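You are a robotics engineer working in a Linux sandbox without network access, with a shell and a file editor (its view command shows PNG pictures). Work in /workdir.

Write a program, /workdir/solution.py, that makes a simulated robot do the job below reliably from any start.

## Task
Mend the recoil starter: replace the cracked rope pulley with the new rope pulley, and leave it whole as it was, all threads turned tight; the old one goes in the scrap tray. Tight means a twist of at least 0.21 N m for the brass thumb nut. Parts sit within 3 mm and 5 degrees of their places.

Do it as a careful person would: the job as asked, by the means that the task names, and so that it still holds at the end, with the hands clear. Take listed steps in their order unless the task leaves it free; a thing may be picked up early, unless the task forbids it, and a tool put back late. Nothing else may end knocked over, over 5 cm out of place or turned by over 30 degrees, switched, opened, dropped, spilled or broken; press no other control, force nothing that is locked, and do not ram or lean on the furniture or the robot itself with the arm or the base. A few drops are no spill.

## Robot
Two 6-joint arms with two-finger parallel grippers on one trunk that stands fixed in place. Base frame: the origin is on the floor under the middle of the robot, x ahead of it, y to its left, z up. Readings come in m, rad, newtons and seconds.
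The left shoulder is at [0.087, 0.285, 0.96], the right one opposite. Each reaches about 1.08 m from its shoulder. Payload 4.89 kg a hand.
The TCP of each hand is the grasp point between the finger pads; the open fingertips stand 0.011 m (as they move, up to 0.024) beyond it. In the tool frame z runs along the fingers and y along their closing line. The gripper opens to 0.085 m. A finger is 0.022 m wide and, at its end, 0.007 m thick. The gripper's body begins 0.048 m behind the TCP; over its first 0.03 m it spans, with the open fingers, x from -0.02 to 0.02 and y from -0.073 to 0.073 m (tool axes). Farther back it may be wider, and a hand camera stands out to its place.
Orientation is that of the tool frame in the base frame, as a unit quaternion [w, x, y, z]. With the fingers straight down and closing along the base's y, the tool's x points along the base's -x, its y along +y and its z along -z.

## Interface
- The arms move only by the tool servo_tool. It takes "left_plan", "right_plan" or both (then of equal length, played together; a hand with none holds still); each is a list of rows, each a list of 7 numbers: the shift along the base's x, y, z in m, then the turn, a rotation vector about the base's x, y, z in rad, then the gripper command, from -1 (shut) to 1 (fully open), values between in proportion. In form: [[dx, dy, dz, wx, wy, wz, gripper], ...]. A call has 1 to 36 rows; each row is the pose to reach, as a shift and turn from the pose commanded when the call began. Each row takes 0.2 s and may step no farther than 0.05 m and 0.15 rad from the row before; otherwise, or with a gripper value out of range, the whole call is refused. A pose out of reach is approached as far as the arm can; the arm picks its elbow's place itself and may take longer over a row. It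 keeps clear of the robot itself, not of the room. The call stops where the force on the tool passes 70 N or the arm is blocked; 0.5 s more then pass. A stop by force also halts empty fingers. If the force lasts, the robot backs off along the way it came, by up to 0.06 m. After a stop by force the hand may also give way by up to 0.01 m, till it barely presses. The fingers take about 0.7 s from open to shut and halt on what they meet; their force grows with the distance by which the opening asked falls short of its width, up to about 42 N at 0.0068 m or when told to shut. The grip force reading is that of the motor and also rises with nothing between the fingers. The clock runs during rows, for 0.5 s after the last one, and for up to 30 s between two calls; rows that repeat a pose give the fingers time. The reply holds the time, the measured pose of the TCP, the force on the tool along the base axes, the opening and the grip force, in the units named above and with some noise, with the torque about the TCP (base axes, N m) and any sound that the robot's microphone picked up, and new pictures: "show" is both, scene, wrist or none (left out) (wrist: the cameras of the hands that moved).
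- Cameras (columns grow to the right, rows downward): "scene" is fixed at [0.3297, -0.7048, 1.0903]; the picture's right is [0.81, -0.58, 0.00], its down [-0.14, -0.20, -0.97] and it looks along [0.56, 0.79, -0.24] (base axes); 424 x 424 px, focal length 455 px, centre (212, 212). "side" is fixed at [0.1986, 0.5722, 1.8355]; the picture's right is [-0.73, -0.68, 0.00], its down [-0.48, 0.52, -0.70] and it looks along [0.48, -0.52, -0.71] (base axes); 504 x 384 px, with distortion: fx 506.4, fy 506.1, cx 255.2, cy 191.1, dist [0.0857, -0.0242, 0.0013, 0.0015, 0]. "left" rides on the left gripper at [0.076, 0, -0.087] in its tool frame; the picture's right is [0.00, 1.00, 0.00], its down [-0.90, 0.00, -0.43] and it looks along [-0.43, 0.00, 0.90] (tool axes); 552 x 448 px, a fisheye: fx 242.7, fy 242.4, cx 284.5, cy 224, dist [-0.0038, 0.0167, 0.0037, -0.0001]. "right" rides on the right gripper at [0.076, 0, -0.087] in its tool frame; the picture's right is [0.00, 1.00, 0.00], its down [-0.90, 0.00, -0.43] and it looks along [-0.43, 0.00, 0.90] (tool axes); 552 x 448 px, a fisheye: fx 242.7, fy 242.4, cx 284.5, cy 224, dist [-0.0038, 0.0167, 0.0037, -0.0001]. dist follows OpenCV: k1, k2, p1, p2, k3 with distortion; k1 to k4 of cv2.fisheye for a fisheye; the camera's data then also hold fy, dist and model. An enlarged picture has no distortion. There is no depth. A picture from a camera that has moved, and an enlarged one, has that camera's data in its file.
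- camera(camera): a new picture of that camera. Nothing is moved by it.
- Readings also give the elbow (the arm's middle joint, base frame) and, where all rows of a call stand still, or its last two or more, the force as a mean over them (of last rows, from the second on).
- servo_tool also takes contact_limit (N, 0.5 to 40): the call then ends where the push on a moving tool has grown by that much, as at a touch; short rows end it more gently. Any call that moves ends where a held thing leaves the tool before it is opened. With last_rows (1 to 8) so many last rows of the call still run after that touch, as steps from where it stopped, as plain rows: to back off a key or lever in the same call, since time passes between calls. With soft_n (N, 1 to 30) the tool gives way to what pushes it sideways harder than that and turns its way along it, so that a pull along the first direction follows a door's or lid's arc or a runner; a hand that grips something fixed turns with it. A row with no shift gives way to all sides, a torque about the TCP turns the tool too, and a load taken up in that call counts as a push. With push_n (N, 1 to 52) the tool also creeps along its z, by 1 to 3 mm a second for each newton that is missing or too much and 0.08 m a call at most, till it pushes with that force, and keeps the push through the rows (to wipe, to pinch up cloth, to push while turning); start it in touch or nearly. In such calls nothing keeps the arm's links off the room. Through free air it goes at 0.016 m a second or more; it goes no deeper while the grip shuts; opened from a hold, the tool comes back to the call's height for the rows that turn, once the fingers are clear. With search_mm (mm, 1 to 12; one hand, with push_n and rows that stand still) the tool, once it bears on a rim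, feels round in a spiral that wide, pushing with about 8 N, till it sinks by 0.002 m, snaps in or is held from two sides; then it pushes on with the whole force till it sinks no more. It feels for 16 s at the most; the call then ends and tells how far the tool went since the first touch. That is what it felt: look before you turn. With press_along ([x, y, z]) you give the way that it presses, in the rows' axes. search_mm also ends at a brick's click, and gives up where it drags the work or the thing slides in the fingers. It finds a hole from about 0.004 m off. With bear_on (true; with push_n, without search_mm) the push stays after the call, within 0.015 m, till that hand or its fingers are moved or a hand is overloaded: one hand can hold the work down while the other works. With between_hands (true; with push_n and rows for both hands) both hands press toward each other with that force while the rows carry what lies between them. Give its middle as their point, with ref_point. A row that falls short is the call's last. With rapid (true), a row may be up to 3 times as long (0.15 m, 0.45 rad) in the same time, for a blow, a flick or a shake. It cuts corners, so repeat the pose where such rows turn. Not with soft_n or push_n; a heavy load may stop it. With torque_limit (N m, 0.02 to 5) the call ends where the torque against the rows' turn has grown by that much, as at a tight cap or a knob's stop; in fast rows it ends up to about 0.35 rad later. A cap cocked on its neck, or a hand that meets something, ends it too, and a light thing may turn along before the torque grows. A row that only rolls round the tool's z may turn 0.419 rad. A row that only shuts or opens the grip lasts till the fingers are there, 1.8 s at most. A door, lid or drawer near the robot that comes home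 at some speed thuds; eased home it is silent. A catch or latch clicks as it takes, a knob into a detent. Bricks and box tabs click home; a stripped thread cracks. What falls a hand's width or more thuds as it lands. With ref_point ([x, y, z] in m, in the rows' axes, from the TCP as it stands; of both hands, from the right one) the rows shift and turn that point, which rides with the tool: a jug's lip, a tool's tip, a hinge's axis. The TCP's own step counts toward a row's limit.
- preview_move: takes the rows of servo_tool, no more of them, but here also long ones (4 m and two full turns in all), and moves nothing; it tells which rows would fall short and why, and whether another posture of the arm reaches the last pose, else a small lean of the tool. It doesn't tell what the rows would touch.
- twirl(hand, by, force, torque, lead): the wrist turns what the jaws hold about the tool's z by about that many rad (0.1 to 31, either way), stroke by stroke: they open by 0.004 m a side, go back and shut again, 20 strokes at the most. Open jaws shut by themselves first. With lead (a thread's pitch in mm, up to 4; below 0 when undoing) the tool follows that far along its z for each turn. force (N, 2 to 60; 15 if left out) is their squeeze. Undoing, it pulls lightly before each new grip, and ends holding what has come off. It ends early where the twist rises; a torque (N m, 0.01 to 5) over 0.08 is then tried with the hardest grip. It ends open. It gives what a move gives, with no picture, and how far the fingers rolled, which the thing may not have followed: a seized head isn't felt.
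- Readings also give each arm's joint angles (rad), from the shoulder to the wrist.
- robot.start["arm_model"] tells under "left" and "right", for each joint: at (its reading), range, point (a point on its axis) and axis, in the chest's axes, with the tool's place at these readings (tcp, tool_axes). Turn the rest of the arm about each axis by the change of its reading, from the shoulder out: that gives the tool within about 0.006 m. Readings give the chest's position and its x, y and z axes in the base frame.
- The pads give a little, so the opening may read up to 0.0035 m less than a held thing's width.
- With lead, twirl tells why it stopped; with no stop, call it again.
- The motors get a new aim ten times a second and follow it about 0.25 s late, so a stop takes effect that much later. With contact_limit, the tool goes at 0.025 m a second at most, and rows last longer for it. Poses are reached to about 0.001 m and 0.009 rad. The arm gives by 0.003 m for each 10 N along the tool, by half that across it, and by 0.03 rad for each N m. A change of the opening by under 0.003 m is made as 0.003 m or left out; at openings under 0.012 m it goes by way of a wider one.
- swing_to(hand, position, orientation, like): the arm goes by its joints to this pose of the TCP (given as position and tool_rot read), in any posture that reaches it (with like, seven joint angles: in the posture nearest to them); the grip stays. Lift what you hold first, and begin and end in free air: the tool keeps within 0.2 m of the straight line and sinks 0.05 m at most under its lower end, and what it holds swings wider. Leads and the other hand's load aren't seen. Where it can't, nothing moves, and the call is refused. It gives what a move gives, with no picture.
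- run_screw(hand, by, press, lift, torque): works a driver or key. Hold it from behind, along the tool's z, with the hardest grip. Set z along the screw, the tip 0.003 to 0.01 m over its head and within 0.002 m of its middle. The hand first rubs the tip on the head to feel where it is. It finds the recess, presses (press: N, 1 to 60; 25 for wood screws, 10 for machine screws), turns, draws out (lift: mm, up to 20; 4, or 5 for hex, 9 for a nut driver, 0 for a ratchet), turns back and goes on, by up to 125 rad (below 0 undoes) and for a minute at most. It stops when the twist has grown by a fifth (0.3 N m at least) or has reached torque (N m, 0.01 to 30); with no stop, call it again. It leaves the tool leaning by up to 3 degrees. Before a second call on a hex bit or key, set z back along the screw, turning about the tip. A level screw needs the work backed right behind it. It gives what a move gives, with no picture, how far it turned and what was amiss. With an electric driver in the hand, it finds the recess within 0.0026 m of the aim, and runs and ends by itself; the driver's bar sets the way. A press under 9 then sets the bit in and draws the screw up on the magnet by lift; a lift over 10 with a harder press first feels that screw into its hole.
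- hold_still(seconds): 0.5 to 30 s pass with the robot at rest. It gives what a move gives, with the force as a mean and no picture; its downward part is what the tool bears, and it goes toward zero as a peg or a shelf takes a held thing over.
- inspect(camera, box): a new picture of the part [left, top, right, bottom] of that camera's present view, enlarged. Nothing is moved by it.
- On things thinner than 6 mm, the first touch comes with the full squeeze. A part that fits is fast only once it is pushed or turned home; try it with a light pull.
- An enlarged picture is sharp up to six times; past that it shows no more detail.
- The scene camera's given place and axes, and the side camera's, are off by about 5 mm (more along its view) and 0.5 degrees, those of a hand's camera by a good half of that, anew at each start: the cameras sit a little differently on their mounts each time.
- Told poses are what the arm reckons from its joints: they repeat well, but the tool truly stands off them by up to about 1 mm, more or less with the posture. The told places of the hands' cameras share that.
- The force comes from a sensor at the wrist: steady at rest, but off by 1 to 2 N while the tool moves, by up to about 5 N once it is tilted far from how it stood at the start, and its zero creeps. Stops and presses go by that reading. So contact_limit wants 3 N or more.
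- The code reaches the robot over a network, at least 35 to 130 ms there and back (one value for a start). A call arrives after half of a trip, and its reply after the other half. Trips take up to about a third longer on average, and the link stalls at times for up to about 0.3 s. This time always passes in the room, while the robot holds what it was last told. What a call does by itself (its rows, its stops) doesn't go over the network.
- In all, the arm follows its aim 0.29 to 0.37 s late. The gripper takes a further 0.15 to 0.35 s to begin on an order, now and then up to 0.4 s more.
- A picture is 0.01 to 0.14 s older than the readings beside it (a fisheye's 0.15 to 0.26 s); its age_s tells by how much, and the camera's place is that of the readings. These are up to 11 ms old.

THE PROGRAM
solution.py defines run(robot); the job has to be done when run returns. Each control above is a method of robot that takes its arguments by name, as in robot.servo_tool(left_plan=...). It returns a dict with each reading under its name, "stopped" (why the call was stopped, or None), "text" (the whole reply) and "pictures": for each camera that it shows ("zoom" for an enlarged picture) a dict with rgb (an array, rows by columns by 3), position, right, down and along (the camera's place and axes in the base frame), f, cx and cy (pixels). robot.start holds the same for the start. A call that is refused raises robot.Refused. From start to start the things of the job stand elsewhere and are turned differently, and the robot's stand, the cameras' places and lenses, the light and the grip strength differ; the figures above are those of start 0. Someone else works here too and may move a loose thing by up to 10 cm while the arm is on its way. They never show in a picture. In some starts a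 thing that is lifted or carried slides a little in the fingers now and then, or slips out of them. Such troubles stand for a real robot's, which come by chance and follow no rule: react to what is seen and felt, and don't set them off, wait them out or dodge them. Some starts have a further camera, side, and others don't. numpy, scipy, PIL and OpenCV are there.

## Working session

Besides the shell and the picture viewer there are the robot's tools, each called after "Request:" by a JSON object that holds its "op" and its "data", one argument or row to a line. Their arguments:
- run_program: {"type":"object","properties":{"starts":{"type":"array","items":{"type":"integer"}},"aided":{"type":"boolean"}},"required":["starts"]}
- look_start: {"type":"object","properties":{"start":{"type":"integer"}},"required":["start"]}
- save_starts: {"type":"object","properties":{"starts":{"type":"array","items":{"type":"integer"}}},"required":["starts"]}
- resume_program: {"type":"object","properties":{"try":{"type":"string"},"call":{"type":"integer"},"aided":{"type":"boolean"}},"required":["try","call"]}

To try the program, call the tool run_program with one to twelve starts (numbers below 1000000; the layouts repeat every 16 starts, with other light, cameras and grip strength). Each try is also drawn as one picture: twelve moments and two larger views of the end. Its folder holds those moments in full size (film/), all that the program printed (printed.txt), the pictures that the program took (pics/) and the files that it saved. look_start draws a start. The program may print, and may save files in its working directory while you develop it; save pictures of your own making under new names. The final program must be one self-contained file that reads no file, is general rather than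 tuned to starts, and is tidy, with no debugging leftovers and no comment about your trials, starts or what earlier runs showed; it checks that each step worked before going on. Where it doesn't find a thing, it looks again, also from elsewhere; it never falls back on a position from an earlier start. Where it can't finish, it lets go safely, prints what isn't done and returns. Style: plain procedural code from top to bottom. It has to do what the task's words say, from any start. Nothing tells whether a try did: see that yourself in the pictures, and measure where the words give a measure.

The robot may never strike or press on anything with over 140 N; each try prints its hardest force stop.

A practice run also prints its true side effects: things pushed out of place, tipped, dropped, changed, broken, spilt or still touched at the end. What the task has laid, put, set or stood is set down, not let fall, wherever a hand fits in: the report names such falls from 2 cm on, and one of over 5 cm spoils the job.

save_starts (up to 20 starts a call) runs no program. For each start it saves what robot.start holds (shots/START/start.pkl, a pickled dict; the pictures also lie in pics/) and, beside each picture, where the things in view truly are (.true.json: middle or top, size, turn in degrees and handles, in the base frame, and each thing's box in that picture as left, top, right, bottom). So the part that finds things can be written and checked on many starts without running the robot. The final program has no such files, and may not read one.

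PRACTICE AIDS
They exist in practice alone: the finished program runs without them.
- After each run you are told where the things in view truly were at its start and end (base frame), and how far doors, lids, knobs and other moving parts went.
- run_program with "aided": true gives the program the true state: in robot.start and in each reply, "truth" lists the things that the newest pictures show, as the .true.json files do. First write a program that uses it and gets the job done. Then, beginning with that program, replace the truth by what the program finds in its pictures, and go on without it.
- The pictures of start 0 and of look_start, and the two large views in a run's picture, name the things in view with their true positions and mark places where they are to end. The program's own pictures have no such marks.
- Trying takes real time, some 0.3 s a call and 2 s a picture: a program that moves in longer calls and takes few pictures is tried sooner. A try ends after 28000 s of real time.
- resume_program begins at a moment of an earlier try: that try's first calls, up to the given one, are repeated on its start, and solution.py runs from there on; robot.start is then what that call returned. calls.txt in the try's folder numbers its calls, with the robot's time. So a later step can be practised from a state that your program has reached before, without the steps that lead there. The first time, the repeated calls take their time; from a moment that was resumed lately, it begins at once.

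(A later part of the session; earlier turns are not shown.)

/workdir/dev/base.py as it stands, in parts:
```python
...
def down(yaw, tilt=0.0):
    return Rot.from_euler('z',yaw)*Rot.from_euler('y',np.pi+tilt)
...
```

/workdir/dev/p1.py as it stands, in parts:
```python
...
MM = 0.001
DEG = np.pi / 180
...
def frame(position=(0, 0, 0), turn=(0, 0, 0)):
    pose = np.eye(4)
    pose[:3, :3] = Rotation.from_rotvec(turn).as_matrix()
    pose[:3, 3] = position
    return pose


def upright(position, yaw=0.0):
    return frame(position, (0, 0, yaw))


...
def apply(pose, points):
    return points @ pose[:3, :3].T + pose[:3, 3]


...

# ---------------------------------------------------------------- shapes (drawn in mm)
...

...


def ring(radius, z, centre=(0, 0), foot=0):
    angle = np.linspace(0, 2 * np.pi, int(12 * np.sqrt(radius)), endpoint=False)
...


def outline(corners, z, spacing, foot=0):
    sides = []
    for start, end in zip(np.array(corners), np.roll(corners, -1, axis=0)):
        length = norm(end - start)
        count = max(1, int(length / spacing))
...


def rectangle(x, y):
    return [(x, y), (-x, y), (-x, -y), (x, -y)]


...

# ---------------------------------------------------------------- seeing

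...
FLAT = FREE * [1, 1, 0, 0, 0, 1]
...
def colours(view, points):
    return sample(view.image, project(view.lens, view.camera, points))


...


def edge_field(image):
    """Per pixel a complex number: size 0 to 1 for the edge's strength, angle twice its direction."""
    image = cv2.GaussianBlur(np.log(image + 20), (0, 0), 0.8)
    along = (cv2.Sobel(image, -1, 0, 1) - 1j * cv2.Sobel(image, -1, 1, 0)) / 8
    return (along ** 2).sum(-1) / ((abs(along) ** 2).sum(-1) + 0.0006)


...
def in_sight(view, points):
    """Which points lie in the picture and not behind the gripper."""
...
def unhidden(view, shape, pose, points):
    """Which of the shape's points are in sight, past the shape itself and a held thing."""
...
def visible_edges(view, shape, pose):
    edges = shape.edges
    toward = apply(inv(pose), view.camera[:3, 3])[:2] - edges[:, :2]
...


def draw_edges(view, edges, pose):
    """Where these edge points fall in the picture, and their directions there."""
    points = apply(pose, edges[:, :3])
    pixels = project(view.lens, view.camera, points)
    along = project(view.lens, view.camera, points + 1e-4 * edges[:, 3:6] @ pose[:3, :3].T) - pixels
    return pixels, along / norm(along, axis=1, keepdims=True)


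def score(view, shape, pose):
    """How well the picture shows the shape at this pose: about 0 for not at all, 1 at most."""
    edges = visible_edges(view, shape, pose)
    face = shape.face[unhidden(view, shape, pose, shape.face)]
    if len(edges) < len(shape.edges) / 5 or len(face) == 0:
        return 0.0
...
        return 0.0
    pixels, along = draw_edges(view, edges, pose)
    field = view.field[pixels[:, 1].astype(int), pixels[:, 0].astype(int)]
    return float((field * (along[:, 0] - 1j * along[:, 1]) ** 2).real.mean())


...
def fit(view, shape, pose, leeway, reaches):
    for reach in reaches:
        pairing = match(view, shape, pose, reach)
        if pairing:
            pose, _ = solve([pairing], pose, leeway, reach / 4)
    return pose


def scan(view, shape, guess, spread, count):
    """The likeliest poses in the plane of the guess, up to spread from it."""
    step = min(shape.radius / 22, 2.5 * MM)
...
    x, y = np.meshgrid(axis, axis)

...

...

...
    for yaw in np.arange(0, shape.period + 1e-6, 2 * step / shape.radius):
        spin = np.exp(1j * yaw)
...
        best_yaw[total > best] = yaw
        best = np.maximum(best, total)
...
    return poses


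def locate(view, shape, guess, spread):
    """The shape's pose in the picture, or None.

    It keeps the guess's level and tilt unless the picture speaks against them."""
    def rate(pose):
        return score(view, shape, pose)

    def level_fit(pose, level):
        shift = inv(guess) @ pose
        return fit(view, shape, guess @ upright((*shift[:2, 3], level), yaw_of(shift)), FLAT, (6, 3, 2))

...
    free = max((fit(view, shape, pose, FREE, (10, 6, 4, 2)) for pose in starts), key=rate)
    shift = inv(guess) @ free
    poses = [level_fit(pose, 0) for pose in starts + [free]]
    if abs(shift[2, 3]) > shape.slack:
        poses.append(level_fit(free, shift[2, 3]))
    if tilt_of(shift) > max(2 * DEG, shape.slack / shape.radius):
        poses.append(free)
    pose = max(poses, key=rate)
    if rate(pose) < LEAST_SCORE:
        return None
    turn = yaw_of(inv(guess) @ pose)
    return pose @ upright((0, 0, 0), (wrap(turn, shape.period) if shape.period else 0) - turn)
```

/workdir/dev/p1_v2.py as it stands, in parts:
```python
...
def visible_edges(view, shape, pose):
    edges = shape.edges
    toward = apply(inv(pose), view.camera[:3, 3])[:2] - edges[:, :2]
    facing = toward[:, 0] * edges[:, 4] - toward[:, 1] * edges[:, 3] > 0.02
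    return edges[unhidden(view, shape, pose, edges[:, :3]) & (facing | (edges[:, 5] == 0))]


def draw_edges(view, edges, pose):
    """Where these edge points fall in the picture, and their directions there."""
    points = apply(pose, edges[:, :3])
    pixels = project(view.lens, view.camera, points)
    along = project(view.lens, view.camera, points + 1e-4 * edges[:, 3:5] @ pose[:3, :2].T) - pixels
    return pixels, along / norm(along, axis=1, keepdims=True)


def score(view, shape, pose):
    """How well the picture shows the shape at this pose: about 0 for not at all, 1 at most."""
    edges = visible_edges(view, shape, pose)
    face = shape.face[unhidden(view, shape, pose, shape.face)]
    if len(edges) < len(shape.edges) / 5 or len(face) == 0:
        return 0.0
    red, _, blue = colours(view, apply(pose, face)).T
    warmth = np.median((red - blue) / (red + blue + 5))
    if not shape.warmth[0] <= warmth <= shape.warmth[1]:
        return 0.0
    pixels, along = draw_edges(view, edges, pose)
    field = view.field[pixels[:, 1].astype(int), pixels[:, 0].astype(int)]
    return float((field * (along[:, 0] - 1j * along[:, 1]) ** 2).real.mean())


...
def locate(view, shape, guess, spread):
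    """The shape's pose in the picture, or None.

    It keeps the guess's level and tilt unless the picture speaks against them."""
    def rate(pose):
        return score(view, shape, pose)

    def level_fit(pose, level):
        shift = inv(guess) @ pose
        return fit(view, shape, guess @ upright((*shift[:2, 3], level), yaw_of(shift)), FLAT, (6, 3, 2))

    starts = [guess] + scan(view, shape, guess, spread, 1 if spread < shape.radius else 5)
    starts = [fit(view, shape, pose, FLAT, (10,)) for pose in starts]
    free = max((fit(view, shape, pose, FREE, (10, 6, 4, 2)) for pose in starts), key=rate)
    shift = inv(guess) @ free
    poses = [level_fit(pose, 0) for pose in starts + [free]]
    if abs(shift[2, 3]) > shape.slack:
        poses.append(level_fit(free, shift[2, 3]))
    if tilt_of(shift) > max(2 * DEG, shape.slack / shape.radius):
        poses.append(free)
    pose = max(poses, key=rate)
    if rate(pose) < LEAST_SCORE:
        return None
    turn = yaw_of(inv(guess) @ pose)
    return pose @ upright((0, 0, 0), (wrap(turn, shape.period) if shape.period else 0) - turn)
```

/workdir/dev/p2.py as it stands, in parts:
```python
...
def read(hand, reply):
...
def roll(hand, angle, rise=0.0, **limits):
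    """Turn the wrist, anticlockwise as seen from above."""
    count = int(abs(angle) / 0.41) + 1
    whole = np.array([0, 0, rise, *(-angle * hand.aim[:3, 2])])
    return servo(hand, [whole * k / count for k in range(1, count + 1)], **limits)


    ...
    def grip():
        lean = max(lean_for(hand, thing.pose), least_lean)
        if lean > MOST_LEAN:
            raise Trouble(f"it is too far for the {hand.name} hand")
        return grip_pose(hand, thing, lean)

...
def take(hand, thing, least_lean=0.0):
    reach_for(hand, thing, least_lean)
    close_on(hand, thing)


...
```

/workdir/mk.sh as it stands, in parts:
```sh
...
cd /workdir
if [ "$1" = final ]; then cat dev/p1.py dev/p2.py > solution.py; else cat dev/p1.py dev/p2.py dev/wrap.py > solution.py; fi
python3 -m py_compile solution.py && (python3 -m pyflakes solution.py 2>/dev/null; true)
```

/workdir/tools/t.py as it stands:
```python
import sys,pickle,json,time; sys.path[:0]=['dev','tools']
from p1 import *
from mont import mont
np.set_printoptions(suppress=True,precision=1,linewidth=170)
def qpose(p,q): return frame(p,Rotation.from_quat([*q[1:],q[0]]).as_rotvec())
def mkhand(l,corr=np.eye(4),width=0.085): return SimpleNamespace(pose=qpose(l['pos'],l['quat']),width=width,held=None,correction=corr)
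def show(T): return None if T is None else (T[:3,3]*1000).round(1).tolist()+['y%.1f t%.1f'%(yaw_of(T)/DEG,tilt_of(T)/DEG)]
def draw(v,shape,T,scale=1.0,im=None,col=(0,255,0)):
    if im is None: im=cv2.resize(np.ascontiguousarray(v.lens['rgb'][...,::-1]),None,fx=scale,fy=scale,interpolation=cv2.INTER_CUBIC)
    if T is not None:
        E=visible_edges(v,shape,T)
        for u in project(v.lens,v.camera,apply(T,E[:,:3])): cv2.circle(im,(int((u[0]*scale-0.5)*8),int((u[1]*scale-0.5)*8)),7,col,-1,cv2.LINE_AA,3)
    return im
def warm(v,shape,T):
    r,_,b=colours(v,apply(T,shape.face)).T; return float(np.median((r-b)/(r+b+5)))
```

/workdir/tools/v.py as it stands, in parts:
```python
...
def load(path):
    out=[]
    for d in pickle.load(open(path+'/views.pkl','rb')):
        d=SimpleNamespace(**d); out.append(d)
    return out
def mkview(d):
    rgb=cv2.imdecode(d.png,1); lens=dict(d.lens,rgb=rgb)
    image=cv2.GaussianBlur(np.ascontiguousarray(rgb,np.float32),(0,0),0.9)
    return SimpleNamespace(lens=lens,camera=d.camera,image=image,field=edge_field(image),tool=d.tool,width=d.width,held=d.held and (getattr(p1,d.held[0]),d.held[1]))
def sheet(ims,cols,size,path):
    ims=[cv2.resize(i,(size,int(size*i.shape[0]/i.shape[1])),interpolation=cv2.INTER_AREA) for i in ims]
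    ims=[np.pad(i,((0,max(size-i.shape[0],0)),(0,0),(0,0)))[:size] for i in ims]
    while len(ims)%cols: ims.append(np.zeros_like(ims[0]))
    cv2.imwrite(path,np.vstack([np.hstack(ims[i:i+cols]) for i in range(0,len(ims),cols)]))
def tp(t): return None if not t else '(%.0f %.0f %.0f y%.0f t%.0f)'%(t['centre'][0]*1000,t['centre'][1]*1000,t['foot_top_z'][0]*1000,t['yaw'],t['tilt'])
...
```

View /tmp/v.png

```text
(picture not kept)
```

```bash
cd /workdir && python3 - <<'E'
s=open('dev/p1.py').read()
a=s.index('# ---------------------------------------------------------------- shapes')
b=s.index('# ---------------------------------------------------------------- seeing')
shapes='''# ---------------------------------------------------------------- shapes (drawn in mm)
# An edge point holds its place (x, y, z), its tangent (x, y, z) and the level direction (x, y)
# from which alone it shows, as the foot of a wall does; that is zero if it shows from all
# sides. Outlines run anticlockwise.

def level_edges(xy, z, tangent, foot):
    zero = np.zeros(len(xy))
    return np.column_stack([xy * MM, zero + z * MM, tangent, zero, foot * tangent[:, ::-1] * (1, -1)])


def ring(radius, z, centre=(0, 0), foot=0):
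    angle = np.linspace(0, 2 * np.pi, int(12 * np.sqrt(radius)), endpoint=False)
    out = np.column_stack([np.cos(angle), np.sin(angle)])
    return level_edges(centre + radius * out, z, out[:, ::-1] * (-1, 1), foot)


def outline(corners, z, spacing, foot=0):
    sides = []
    for start, end in zip(np.array(corners), np.roll(corners, -1, axis=0)):
        length = norm(end - start)
        count = max(1, int(length / spacing))
        shares = (np.arange(count)[:, None] + 1) / (count + 1)
        tangents = np.tile((end - start) / length, (count, 1))
        sides.append(level_edges(start + shares * (end - start), z, tangents, foot))
    return np.vstack(sides)


def rectangle(x, y):
    return [(x, y), (-x, y), (-x, -y), (x, -y)]


def on_side(rims, flanks, pose):
    """The edges of a thing that lies at this pose with its top toward -y: its rims, and the
    flanks (x, y, bottom, top) that stand out at its ends."""
    rims = np.vstack(rims)
    tangents = rims[:, 3:6] @ pose[:3, :3].T
    underside = np.cross(tangents, pose[:3, 2])[:, 2] < 0
    facing = np.where(rims[:, 6:].any(axis=1), 1, -1) * underside
    points = np.vstack([np.linspace((x, y, bottom), (x, y, top), 12) for x, y, bottom, top in flanks])
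    return [np.column_stack([apply(pose, rims[:, :3]), tangents, 0 * facing, facing]),
            np.column_stack([apply(pose, points * MM), np.tile((0, 1, 0, 0, 0), (len(points), 1))])]


def make_shape(edges, face, tint, period=0.0, solids=(), grips=(), tips=0, slack=np.inf, tipping=None):
    """face: points of even colour, whose tint lies within the given least and most.
    period: the turn after which it looks the same (0 if round).
    solids: cylinders (radius, bottom, top) on its axis, which hide what lies behind them.
    grips: ways to take it (turn of the tool, width, opening on the way), the usual one first.
    tips: the height of the fingertips in a grip.
    slack: how far one picture may misjudge its level.
    tipping: for a thing that lies, the leans of the tool to take it and to set it down."""
    edges = np.vstack(edges)
    radius, height = norm(edges[:, :2], axis=1).max(), edges[:, 2].max()
    return SimpleNamespace(
        edges=edges, face=face[:, :3], tint=np.array(tint), period=period, radius=radius, height=height,
        solids=np.reshape(solids, (-1, 3)) * MM, bulk=[(radius, height)], tips=tips * MM, slack=slack * MM,
        grips=[SimpleNamespace(turn=turn * DEG, width=width * MM, opening=opening * MM)
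               for turn, width, opening in grips],
        tipping=tipping and np.array(tipping) * DEG)


def round_grips(width, opening):
    return [(turn, width, opening) for turn in (0, 90, 45, -45)]


# Tints are (red - green) / (red + green) and (green - blue) / (green + blue).
WHITE = (-0.1, -0.1), (0.1, 0.085)
GREY = (-0.11, -0.12), (0.11, 0.18)
BEIGE = (-0.05, 0.07), (0.17, 0.32)
RED = (0.14, -0.2), (1, 0.18)
ORANGE = (0.17, 0.13), (0.6, 1)
BRASS = (0.02, 0.3), (0.34, 1)

WINDOW = np.array([(30, -5.95), (43.6, -8.65), (43.6, 8.65), (30, 5.95)])
PIN_OFFSET = 19
NEW_PULLEY, OLD_PULLEY = (make_shape(
    [ring(58, 15), outline(WINDOW, 15, 1.5), outline(-WINDOW, 15, 1.5), ring(29, 15, foot=1),
     ring(28.9, 30.5), ring(7.2, 30.7), ring(1.7, 40, (0, PIN_OFFSET)), ring(1.7, 40, (0, -PIN_OFFSET))],
    ring(50, 15), tint, np.pi, [(58, 0, 14), (29, 15, 30)], round_grips(57, 80), tips=19, slack=0.6)
    for tint in (WHITE, BEIGE))

PAWL_BORE = -10.5
PAWL_OUTLINE = np.array([(9.5, -3.95), (16.3, -0.5), (9.5, 3.95)] + [
    (PAWL_BORE + 5.8 * np.cos(a), 5.8 * np.sin(a)) for a in np.linspace(43, 317, 21) * DEG])
PAWL, PAWL_UPSIDE_DOWN = (make_shape(
    [outline(corners, 10.7, 1), outline(corners, 0.2, 2, foot=1), ring(3.45, 10.7, (PAWL_BORE, 0))],
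    outline(rectangle(5, 2), 10.7, 1), ORANGE, 2 * np.pi,
    grips=[(90, 32.6, 44), (0, 11, 24)], tips=2.5, slack=1.1, tipping=tipping)
    for corners, tipping in ((PAWL_OUTLINE, None), (PAWL_OUTLINE[::-1] * (1, -1), (0, 66))))
PAWL_ON_SIDE = make_shape(
    on_side([outline(PAWL_OUTLINE, 10.8, 1), outline(PAWL_OUTLINE, 0.2, 1, foot=1)],
            [(16.3, 0, 0.5, 10.5), (-16.3, 0, 0.5, 10.5), (-6.3, 3.95, 0.5, 10.5)],
            frame((0, 5.5 * MM, 4.8 * MM), (0, 5.3 * DEG, 0)) @ frame(turn=(np.pi / 2, 0, 0))),
    outline(rectangle(5, 2), 8.8, 1), ORANGE, 2 * np.pi,
    grips=[(90, 32.6, 44), (0, 11, 24)], tips=2, slack=1.1, tipping=(0, 66))

PLATE = make_shape([ring(26.55, 3), ring(11.9, 3, foot=1), ring(11.6, 14), ring(4.9, 14)], ring(20, 3), GREY,
                   solids=[(12, 3, 13)], grips=round_grips(24, 42), tips=4.5, slack=0.9)
PLATE_UPSIDE_DOWN = make_shape([ring(26.55, 14), ring(26.8, 11, foot=1), ring(4.9, 14)], ring(16, 14), GREY,
                               grips=round_grips(53.5, 70), tips=2.5, slack=0.9, tipping=(31, 75))

NUT = make_shape([ring(13.5, 15), ring(13.9, 3, foot=1), ring(4.7, 15)], ring(9, 15), BRASS,
                 solids=[(14, 0, 14)], grips=round_grips(27.5, 44), tips=2.5, slack=1.1)
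NUT_UPSIDE_DOWN = make_shape(
    [ring(13.5, 12), ring(13.9, 0, foot=1), ring(10, 12, foot=1), ring(9.8, 15), ring(4.7, 15)],
    ring(7.5, 15), BRASS, solids=[(10, 12, 14.5)], grips=round_grips(27.5, 44), tips=2.5, slack=1.1,
    tipping=(18, 66))
NUT_ON_SIDE = make_shape(
    on_side([ring(13.5, 15), ring(13.7, 3, foot=1), ring(9.8, 0, foot=1)],
            [(13.9, 0, 4, 14), (-13.9, 0, 4, 14)], frame((0, 9 * MM, 13.9 * MM), (np.pi / 2, 0, 0))),
    outline(rectangle(6, 3), 26.5, 1), BRASS, 2 * np.pi,
    grips=[(90, 27.5, 44), (0, 15, 30)], tips=8, slack=1.5, tipping=(0, 66))

HOUSING = make_shape([outline(rectangle(78, 85), 9, 6), ring(68, 36), ring(64.9, 36)], ring(66.5, 36), RED,
                     np.pi, [(68, 9, 33)])
TRAY = make_shape([outline(rectangle(79.6, 74.3), 26, 6)], outline(rectangle(72, 67), 10, 10), GREY, np.pi)

# Seats in the housing's frame; the pawls' in the pulley's.
PULLEY_SEAT = frame((0, 0, 20 * MM))
PLATE_SEAT = frame((0, 0, 63 * MM))
NUT_SEAT = frame((0, 0, 77 * MM))
PAWL_SEATS = [upright((0, 0, 0), side) @ upright((0, -PIN_OFFSET * MM, 31 * MM), 28 * DEG)
              @ frame((-PAWL_BORE * MM, 0, 0)) for side in (np.pi, 0)]
STUD_TOP = 86 * MM
BOARD_THICKNESS = 6 * MM
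TRAY_FLOOR = 4 * MM

HOUSING.bulk = [(HOUSING.radius, 0.018), (0.07, HOUSING.height), (0.007, STUD_TOP)]
STARTER = make_shape(
    [HOUSING.edges] + [shape.edges + np.pad(seat[:3, 3], (0, 5)) for shape, seat in
                       ((OLD_PULLEY, PULLEY_SEAT), (PLATE, PLATE_SEAT), (NUT, NUT_SEAT))],
    HOUSING.face, RED, np.pi, [(68, 9, 33), (29, 35, 50), (27, 63, 65), (12, 66, 77), (14, 77, 91)], slack=3)


'''
s=s[:a]+shapes+s[b:]
def rep(x,y):
    global s
    assert s.count(x)==1,x
    s=s.replace(x,y)
rep('''def edge_field(image):''','''def tinted(shape, rgb):
    """Which of these colours could be the shape's."""
    tint = (rgb[..., :2] - rgb[..., 1:]) / (rgb[..., :2] + rgb[..., 1:] + 5)
    return ((tint >= shape.tint[0]) & (tint <= shape.tint[1])).all(axis=-1)


def edge_field(image):''')
rep('''    facing = toward[:, 0] * edges[:, 4] - toward[:, 1] * edges[:, 3] > 0.02
    return edges[unhidden(view, shape, pose, edges[:, :3]) & (facing | (edges[:, 5] == 0))]''',
'''    facing = ((toward * edges[:, 6:]).sum(axis=1) > 0.02) | ~edges[:, 6:].any(axis=1)
    return edges[facing & unhidden(view, shape, pose, edges[:, :3])]''')
rep("1e-4 * edges[:, 3:5] @ pose[:3, :2].T","1e-4 * edges[:, 3:6] @ pose[:3, :3].T")
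rep('''    red, _, blue = colours(view, apply(pose, face)).T
    warmth = np.median((red - blue) / (red + blue + 5))
    if not shape.warmth[0] <= warmth <= shape.warmth[1]:
        return 0.0
''','''    if not tinted(shape, np.median(colours(view, apply(pose, face)), axis=0)):
        return 0.0
''')
a=s.index('def scan(');b=s.index('def locate(')
s=s[:a]+'''def scan(view, shape, guess, spread, count):
    """The likeliest poses in the plane of the guess, up to spread from it."""
    step = min(shape.radius / 22, 2.5 * MM)
    axis = np.arange(-spread - shape.radius - 2 * step, spread + shape.radius + 2 * step, step)
    x, y = np.meshgrid(axis, axis)

    def plane(z):
        return apply(guess, np.dstack([x, y, np.full_like(x, z)]))

    def cells_at(points, spin=1):
        offsets = np.round((points[:, 0] + 1j * points[:, 1]) * spin / step)
        return (offsets.imag * len(axis) + offsets.real).astype(int)

    colour = tinted(shape, colours(view, plane(shape.face[0, 2]))).astype(np.uint8)
    colour = cv2.dilate(colour, np.ones((3, 3))).ravel()
    cells = np.flatnonzero(np.maximum(abs(x), abs(y)) <= spread)
    cells = cells[sum(colour[cells + offset] for offset in cells_at(shape.face)) > len(shape.face) / 3]
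    edges = shape.edges[~shape.edges[:, 6:].any(axis=1)][::2]
    levels = np.round(edges[:, 2] / (2 * step)) * 2 * step
    fields = {z: (edge_field(colours(view, plane(z))) * in_sight(view, plane(z))).astype(np.complex64).ravel()
              for z in np.unique(levels)}
    best, best_yaw = np.full(len(cells), -np.inf), np.zeros(len(cells))
    for yaw in np.arange(0, shape.period + 1e-6, 2 * step / shape.radius):
        spin = np.exp(1j * yaw)
        expected = ((edges[:, 3] + 1j * edges[:, 4]) * spin).conj().astype(np.complex64) ** 2
        total = sum((fields[z].take(cells + offset) * direction).real
                    for z, offset, direction in zip(levels, cells_at(edges, spin), expected))
        best_yaw[total > best] = yaw
        best = np.maximum(best, total)
    poses, places = [], np.column_stack([x.take(cells), y.take(cells)])
    while len(poses) < count and np.isfinite(best).any():
        k = best.argmax()
        poses.append(guess @ upright((*places[k], 0), best_yaw[k]))
        best[norm(places - places[k], axis=1) < 7 * step] = -np.inf
    return poses


'''+s[b:]
rep('''    starts = [guess] + scan(view, shape, guess, spread, 1 if spread < shape.radius else 5)
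    starts = [fit(view, shape, pose, FLAT, (10,)) for pose in starts]
''','''    starts = scan(view, shape, guess, spread, 1 if spread < shape.radius else 4)
    if shape.period > np.pi:
        starts += [pose @ upright((0, 0, 0), np.pi) for pose in starts[:1]]
    starts = [fit(view, shape, pose, FLAT, (10,)) for pose in [guess] + starts]
''')
open('dev/p1.py','w').write(s)
E
cat tools/relo.py; export OMP_NUM_THREADS=1; python3 - <<'E'
import sys; sys.path[:0]=['dev','tools']
from v import *
ims=[]
for run,name,shapes,ns in (('019_start3','NUT',('NUT','NUT_ON_SIDE','NUT_UPSIDE_DOWN'),(89,91,98,105)),('020_start5','PAWL',('PAWL','PAWL_ON_SIDE','PAWL_UPSIDE_DOWN'),(113,116,130,155))):
  for d in load('runs/'+run):
    if d.n in ns and d.shape==name:
        v=mkview(d); t=d.truth; best=[]
        g=upright((t['centre'][0]+0.003,t['centre'][1]-0.002,t['foot_top_z'][0]+0.001),0)
        for sn in shapes:
            sh=getattr(p1,sn); t0=time.time(); p=locate(v,sh,g,0.02 if d.spread<0.1 else 0.16); sc=score(v,sh,p) if p is not None else 0
            print(d.n,sn,show(p),'%.2f'%sc,tp(t),'%.1fs'%(time.time()-t0)); best.append((sc,sn,p))
        sc,sn,p=max(best,key=lambda b:b[0]); ims.append(draw(v,getattr(p1,sn),p,1.0))
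sheet(ims,4,400,'/tmp/v.png')
E
```

```text
import sys; sys.path[:0]=['dev','tools']
from v import *
for d in load(sys.argv[1]):
    if len(sys.argv)>2 and d.shape not in sys.argv[2].split(','): continue
    v=mkview(d); sh=getattr(p1,d.shape); t=time.time(); P=locate(v,sh,d.guess,d.spread); t=time.time()-t
    F=fit(v,sh,P if P is not None else d.guess,FREE,(6,4,2))
    print(d.n,d.shape,'guess z %.1f'%(d.guess[2,3]*1000),show(P),'%.2f'%(score(v,sh,P) if P is not None else 0),'free',show(F),'%.2f'%score(v,sh,F),tp(d.truth),'%.1fs'%t)
89 NUT [835.6, 310.5, 739.0, 'y-0.0 t0.0'] 0.47 (835 311 738 y12 t90) 0.8s
89 NUT_ON_SIDE [837.0, 308.1, 739.0, 'y12.2 t0.0'] 0.52 (835 311 738 y12 t90) 1.9s
89 NUT_UPSIDE_DOWN [843.1, 310.5, 725.4, 'y0.5 t30.8'] 0.52 (835 311 738 y12 t90) 1.0s
91 NUT None 0.00 (835 311 738 y12 t90) 0.7s
91 NUT_ON_SIDE [834.3, 307.8, 739.0, 'y10.3 t0.0'] 0.70 (835 311 738 y12 t90) 0.9s
91 NUT_UPSIDE_DOWN None 0.00 (835 311 738 y12 t90) 0.9s
98 NUT None 0.00 (835 311 738 y12 t90) 0.7s
98 NUT_ON_SIDE [834.3, 307.7, 739.0, 'y9.9 t0.0'] 0.55 (835 311 738 y12 t90) 0.9s
98 NUT_UPSIDE_DOWN None 0.00 (835 311 738 y12 t90) 0.7s
105 NUT None 0.00 (835 311 738 y12 t90) 0.6s
105 NUT_ON_SIDE [834.3, 307.5, 739.0, 'y9.8 t0.0'] 0.51 (835 311 738 y12 t90) 0.9s
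105 NUT_UPSIDE_DOWN None 0.00 (835 311 738 y12 t90) 0.8s
113 PAWL [896.6, 255.3, 798.0, 'y-151.8 t0.0'] 0.95 (896 254 797 y-152 t0) 0.7s
113 PAWL_ON_SIDE None 0.00 (896 254 797 y-152 t0) 0.9s
113 PAWL_UPSIDE_DOWN [896.5, 255.3, 798.0, 'y-152.0 t0.0'] 0.87 (896 254 797 y-152 t0) 0.9s
116 PAWL [896.6, 255.4, 798.0, 'y-151.9 t0.0'] 0.84 (896 254 797 y-152 t0) 0.8s
116 PAWL_ON_SIDE None 0.00 (896 254 797 y-152 t0) 0.9s
116 PAWL_UPSIDE_DOWN [896.6, 255.4, 798.0, 'y-152.4 t0.0'] 0.77 (896 254 797 y-152 t0) 0.8s
130 PAWL [915.6, 227.3, 798.0, 'y27.8 t0.0'] 0.93 (915 226 797 y28 t0) 0.8s
130 PAWL_ON_SIDE None 0.00 (915 226 797 y28 t0) 0.9s
130 PAWL_UPSIDE_DOWN [915.6, 227.3, 798.0, 'y27.8 t0.0'] 0.87 (915 226 797 y28 t0) 0.9s
155 PAWL None 0.00 (806 286 744 y166 t90) 0.9s
155 PAWL_ON_SIDE [807.1, 287.0, 745.0, 'y165.7 t0.0'] 0.84 (806 286 744 y166 t90) 0.9s
155 PAWL_UPSIDE_DOWN [854.2, 260.4, 749.2, 'y-107.0 t0.0'] 0.55 (806 286 744 y166 t90) 1.0s
```

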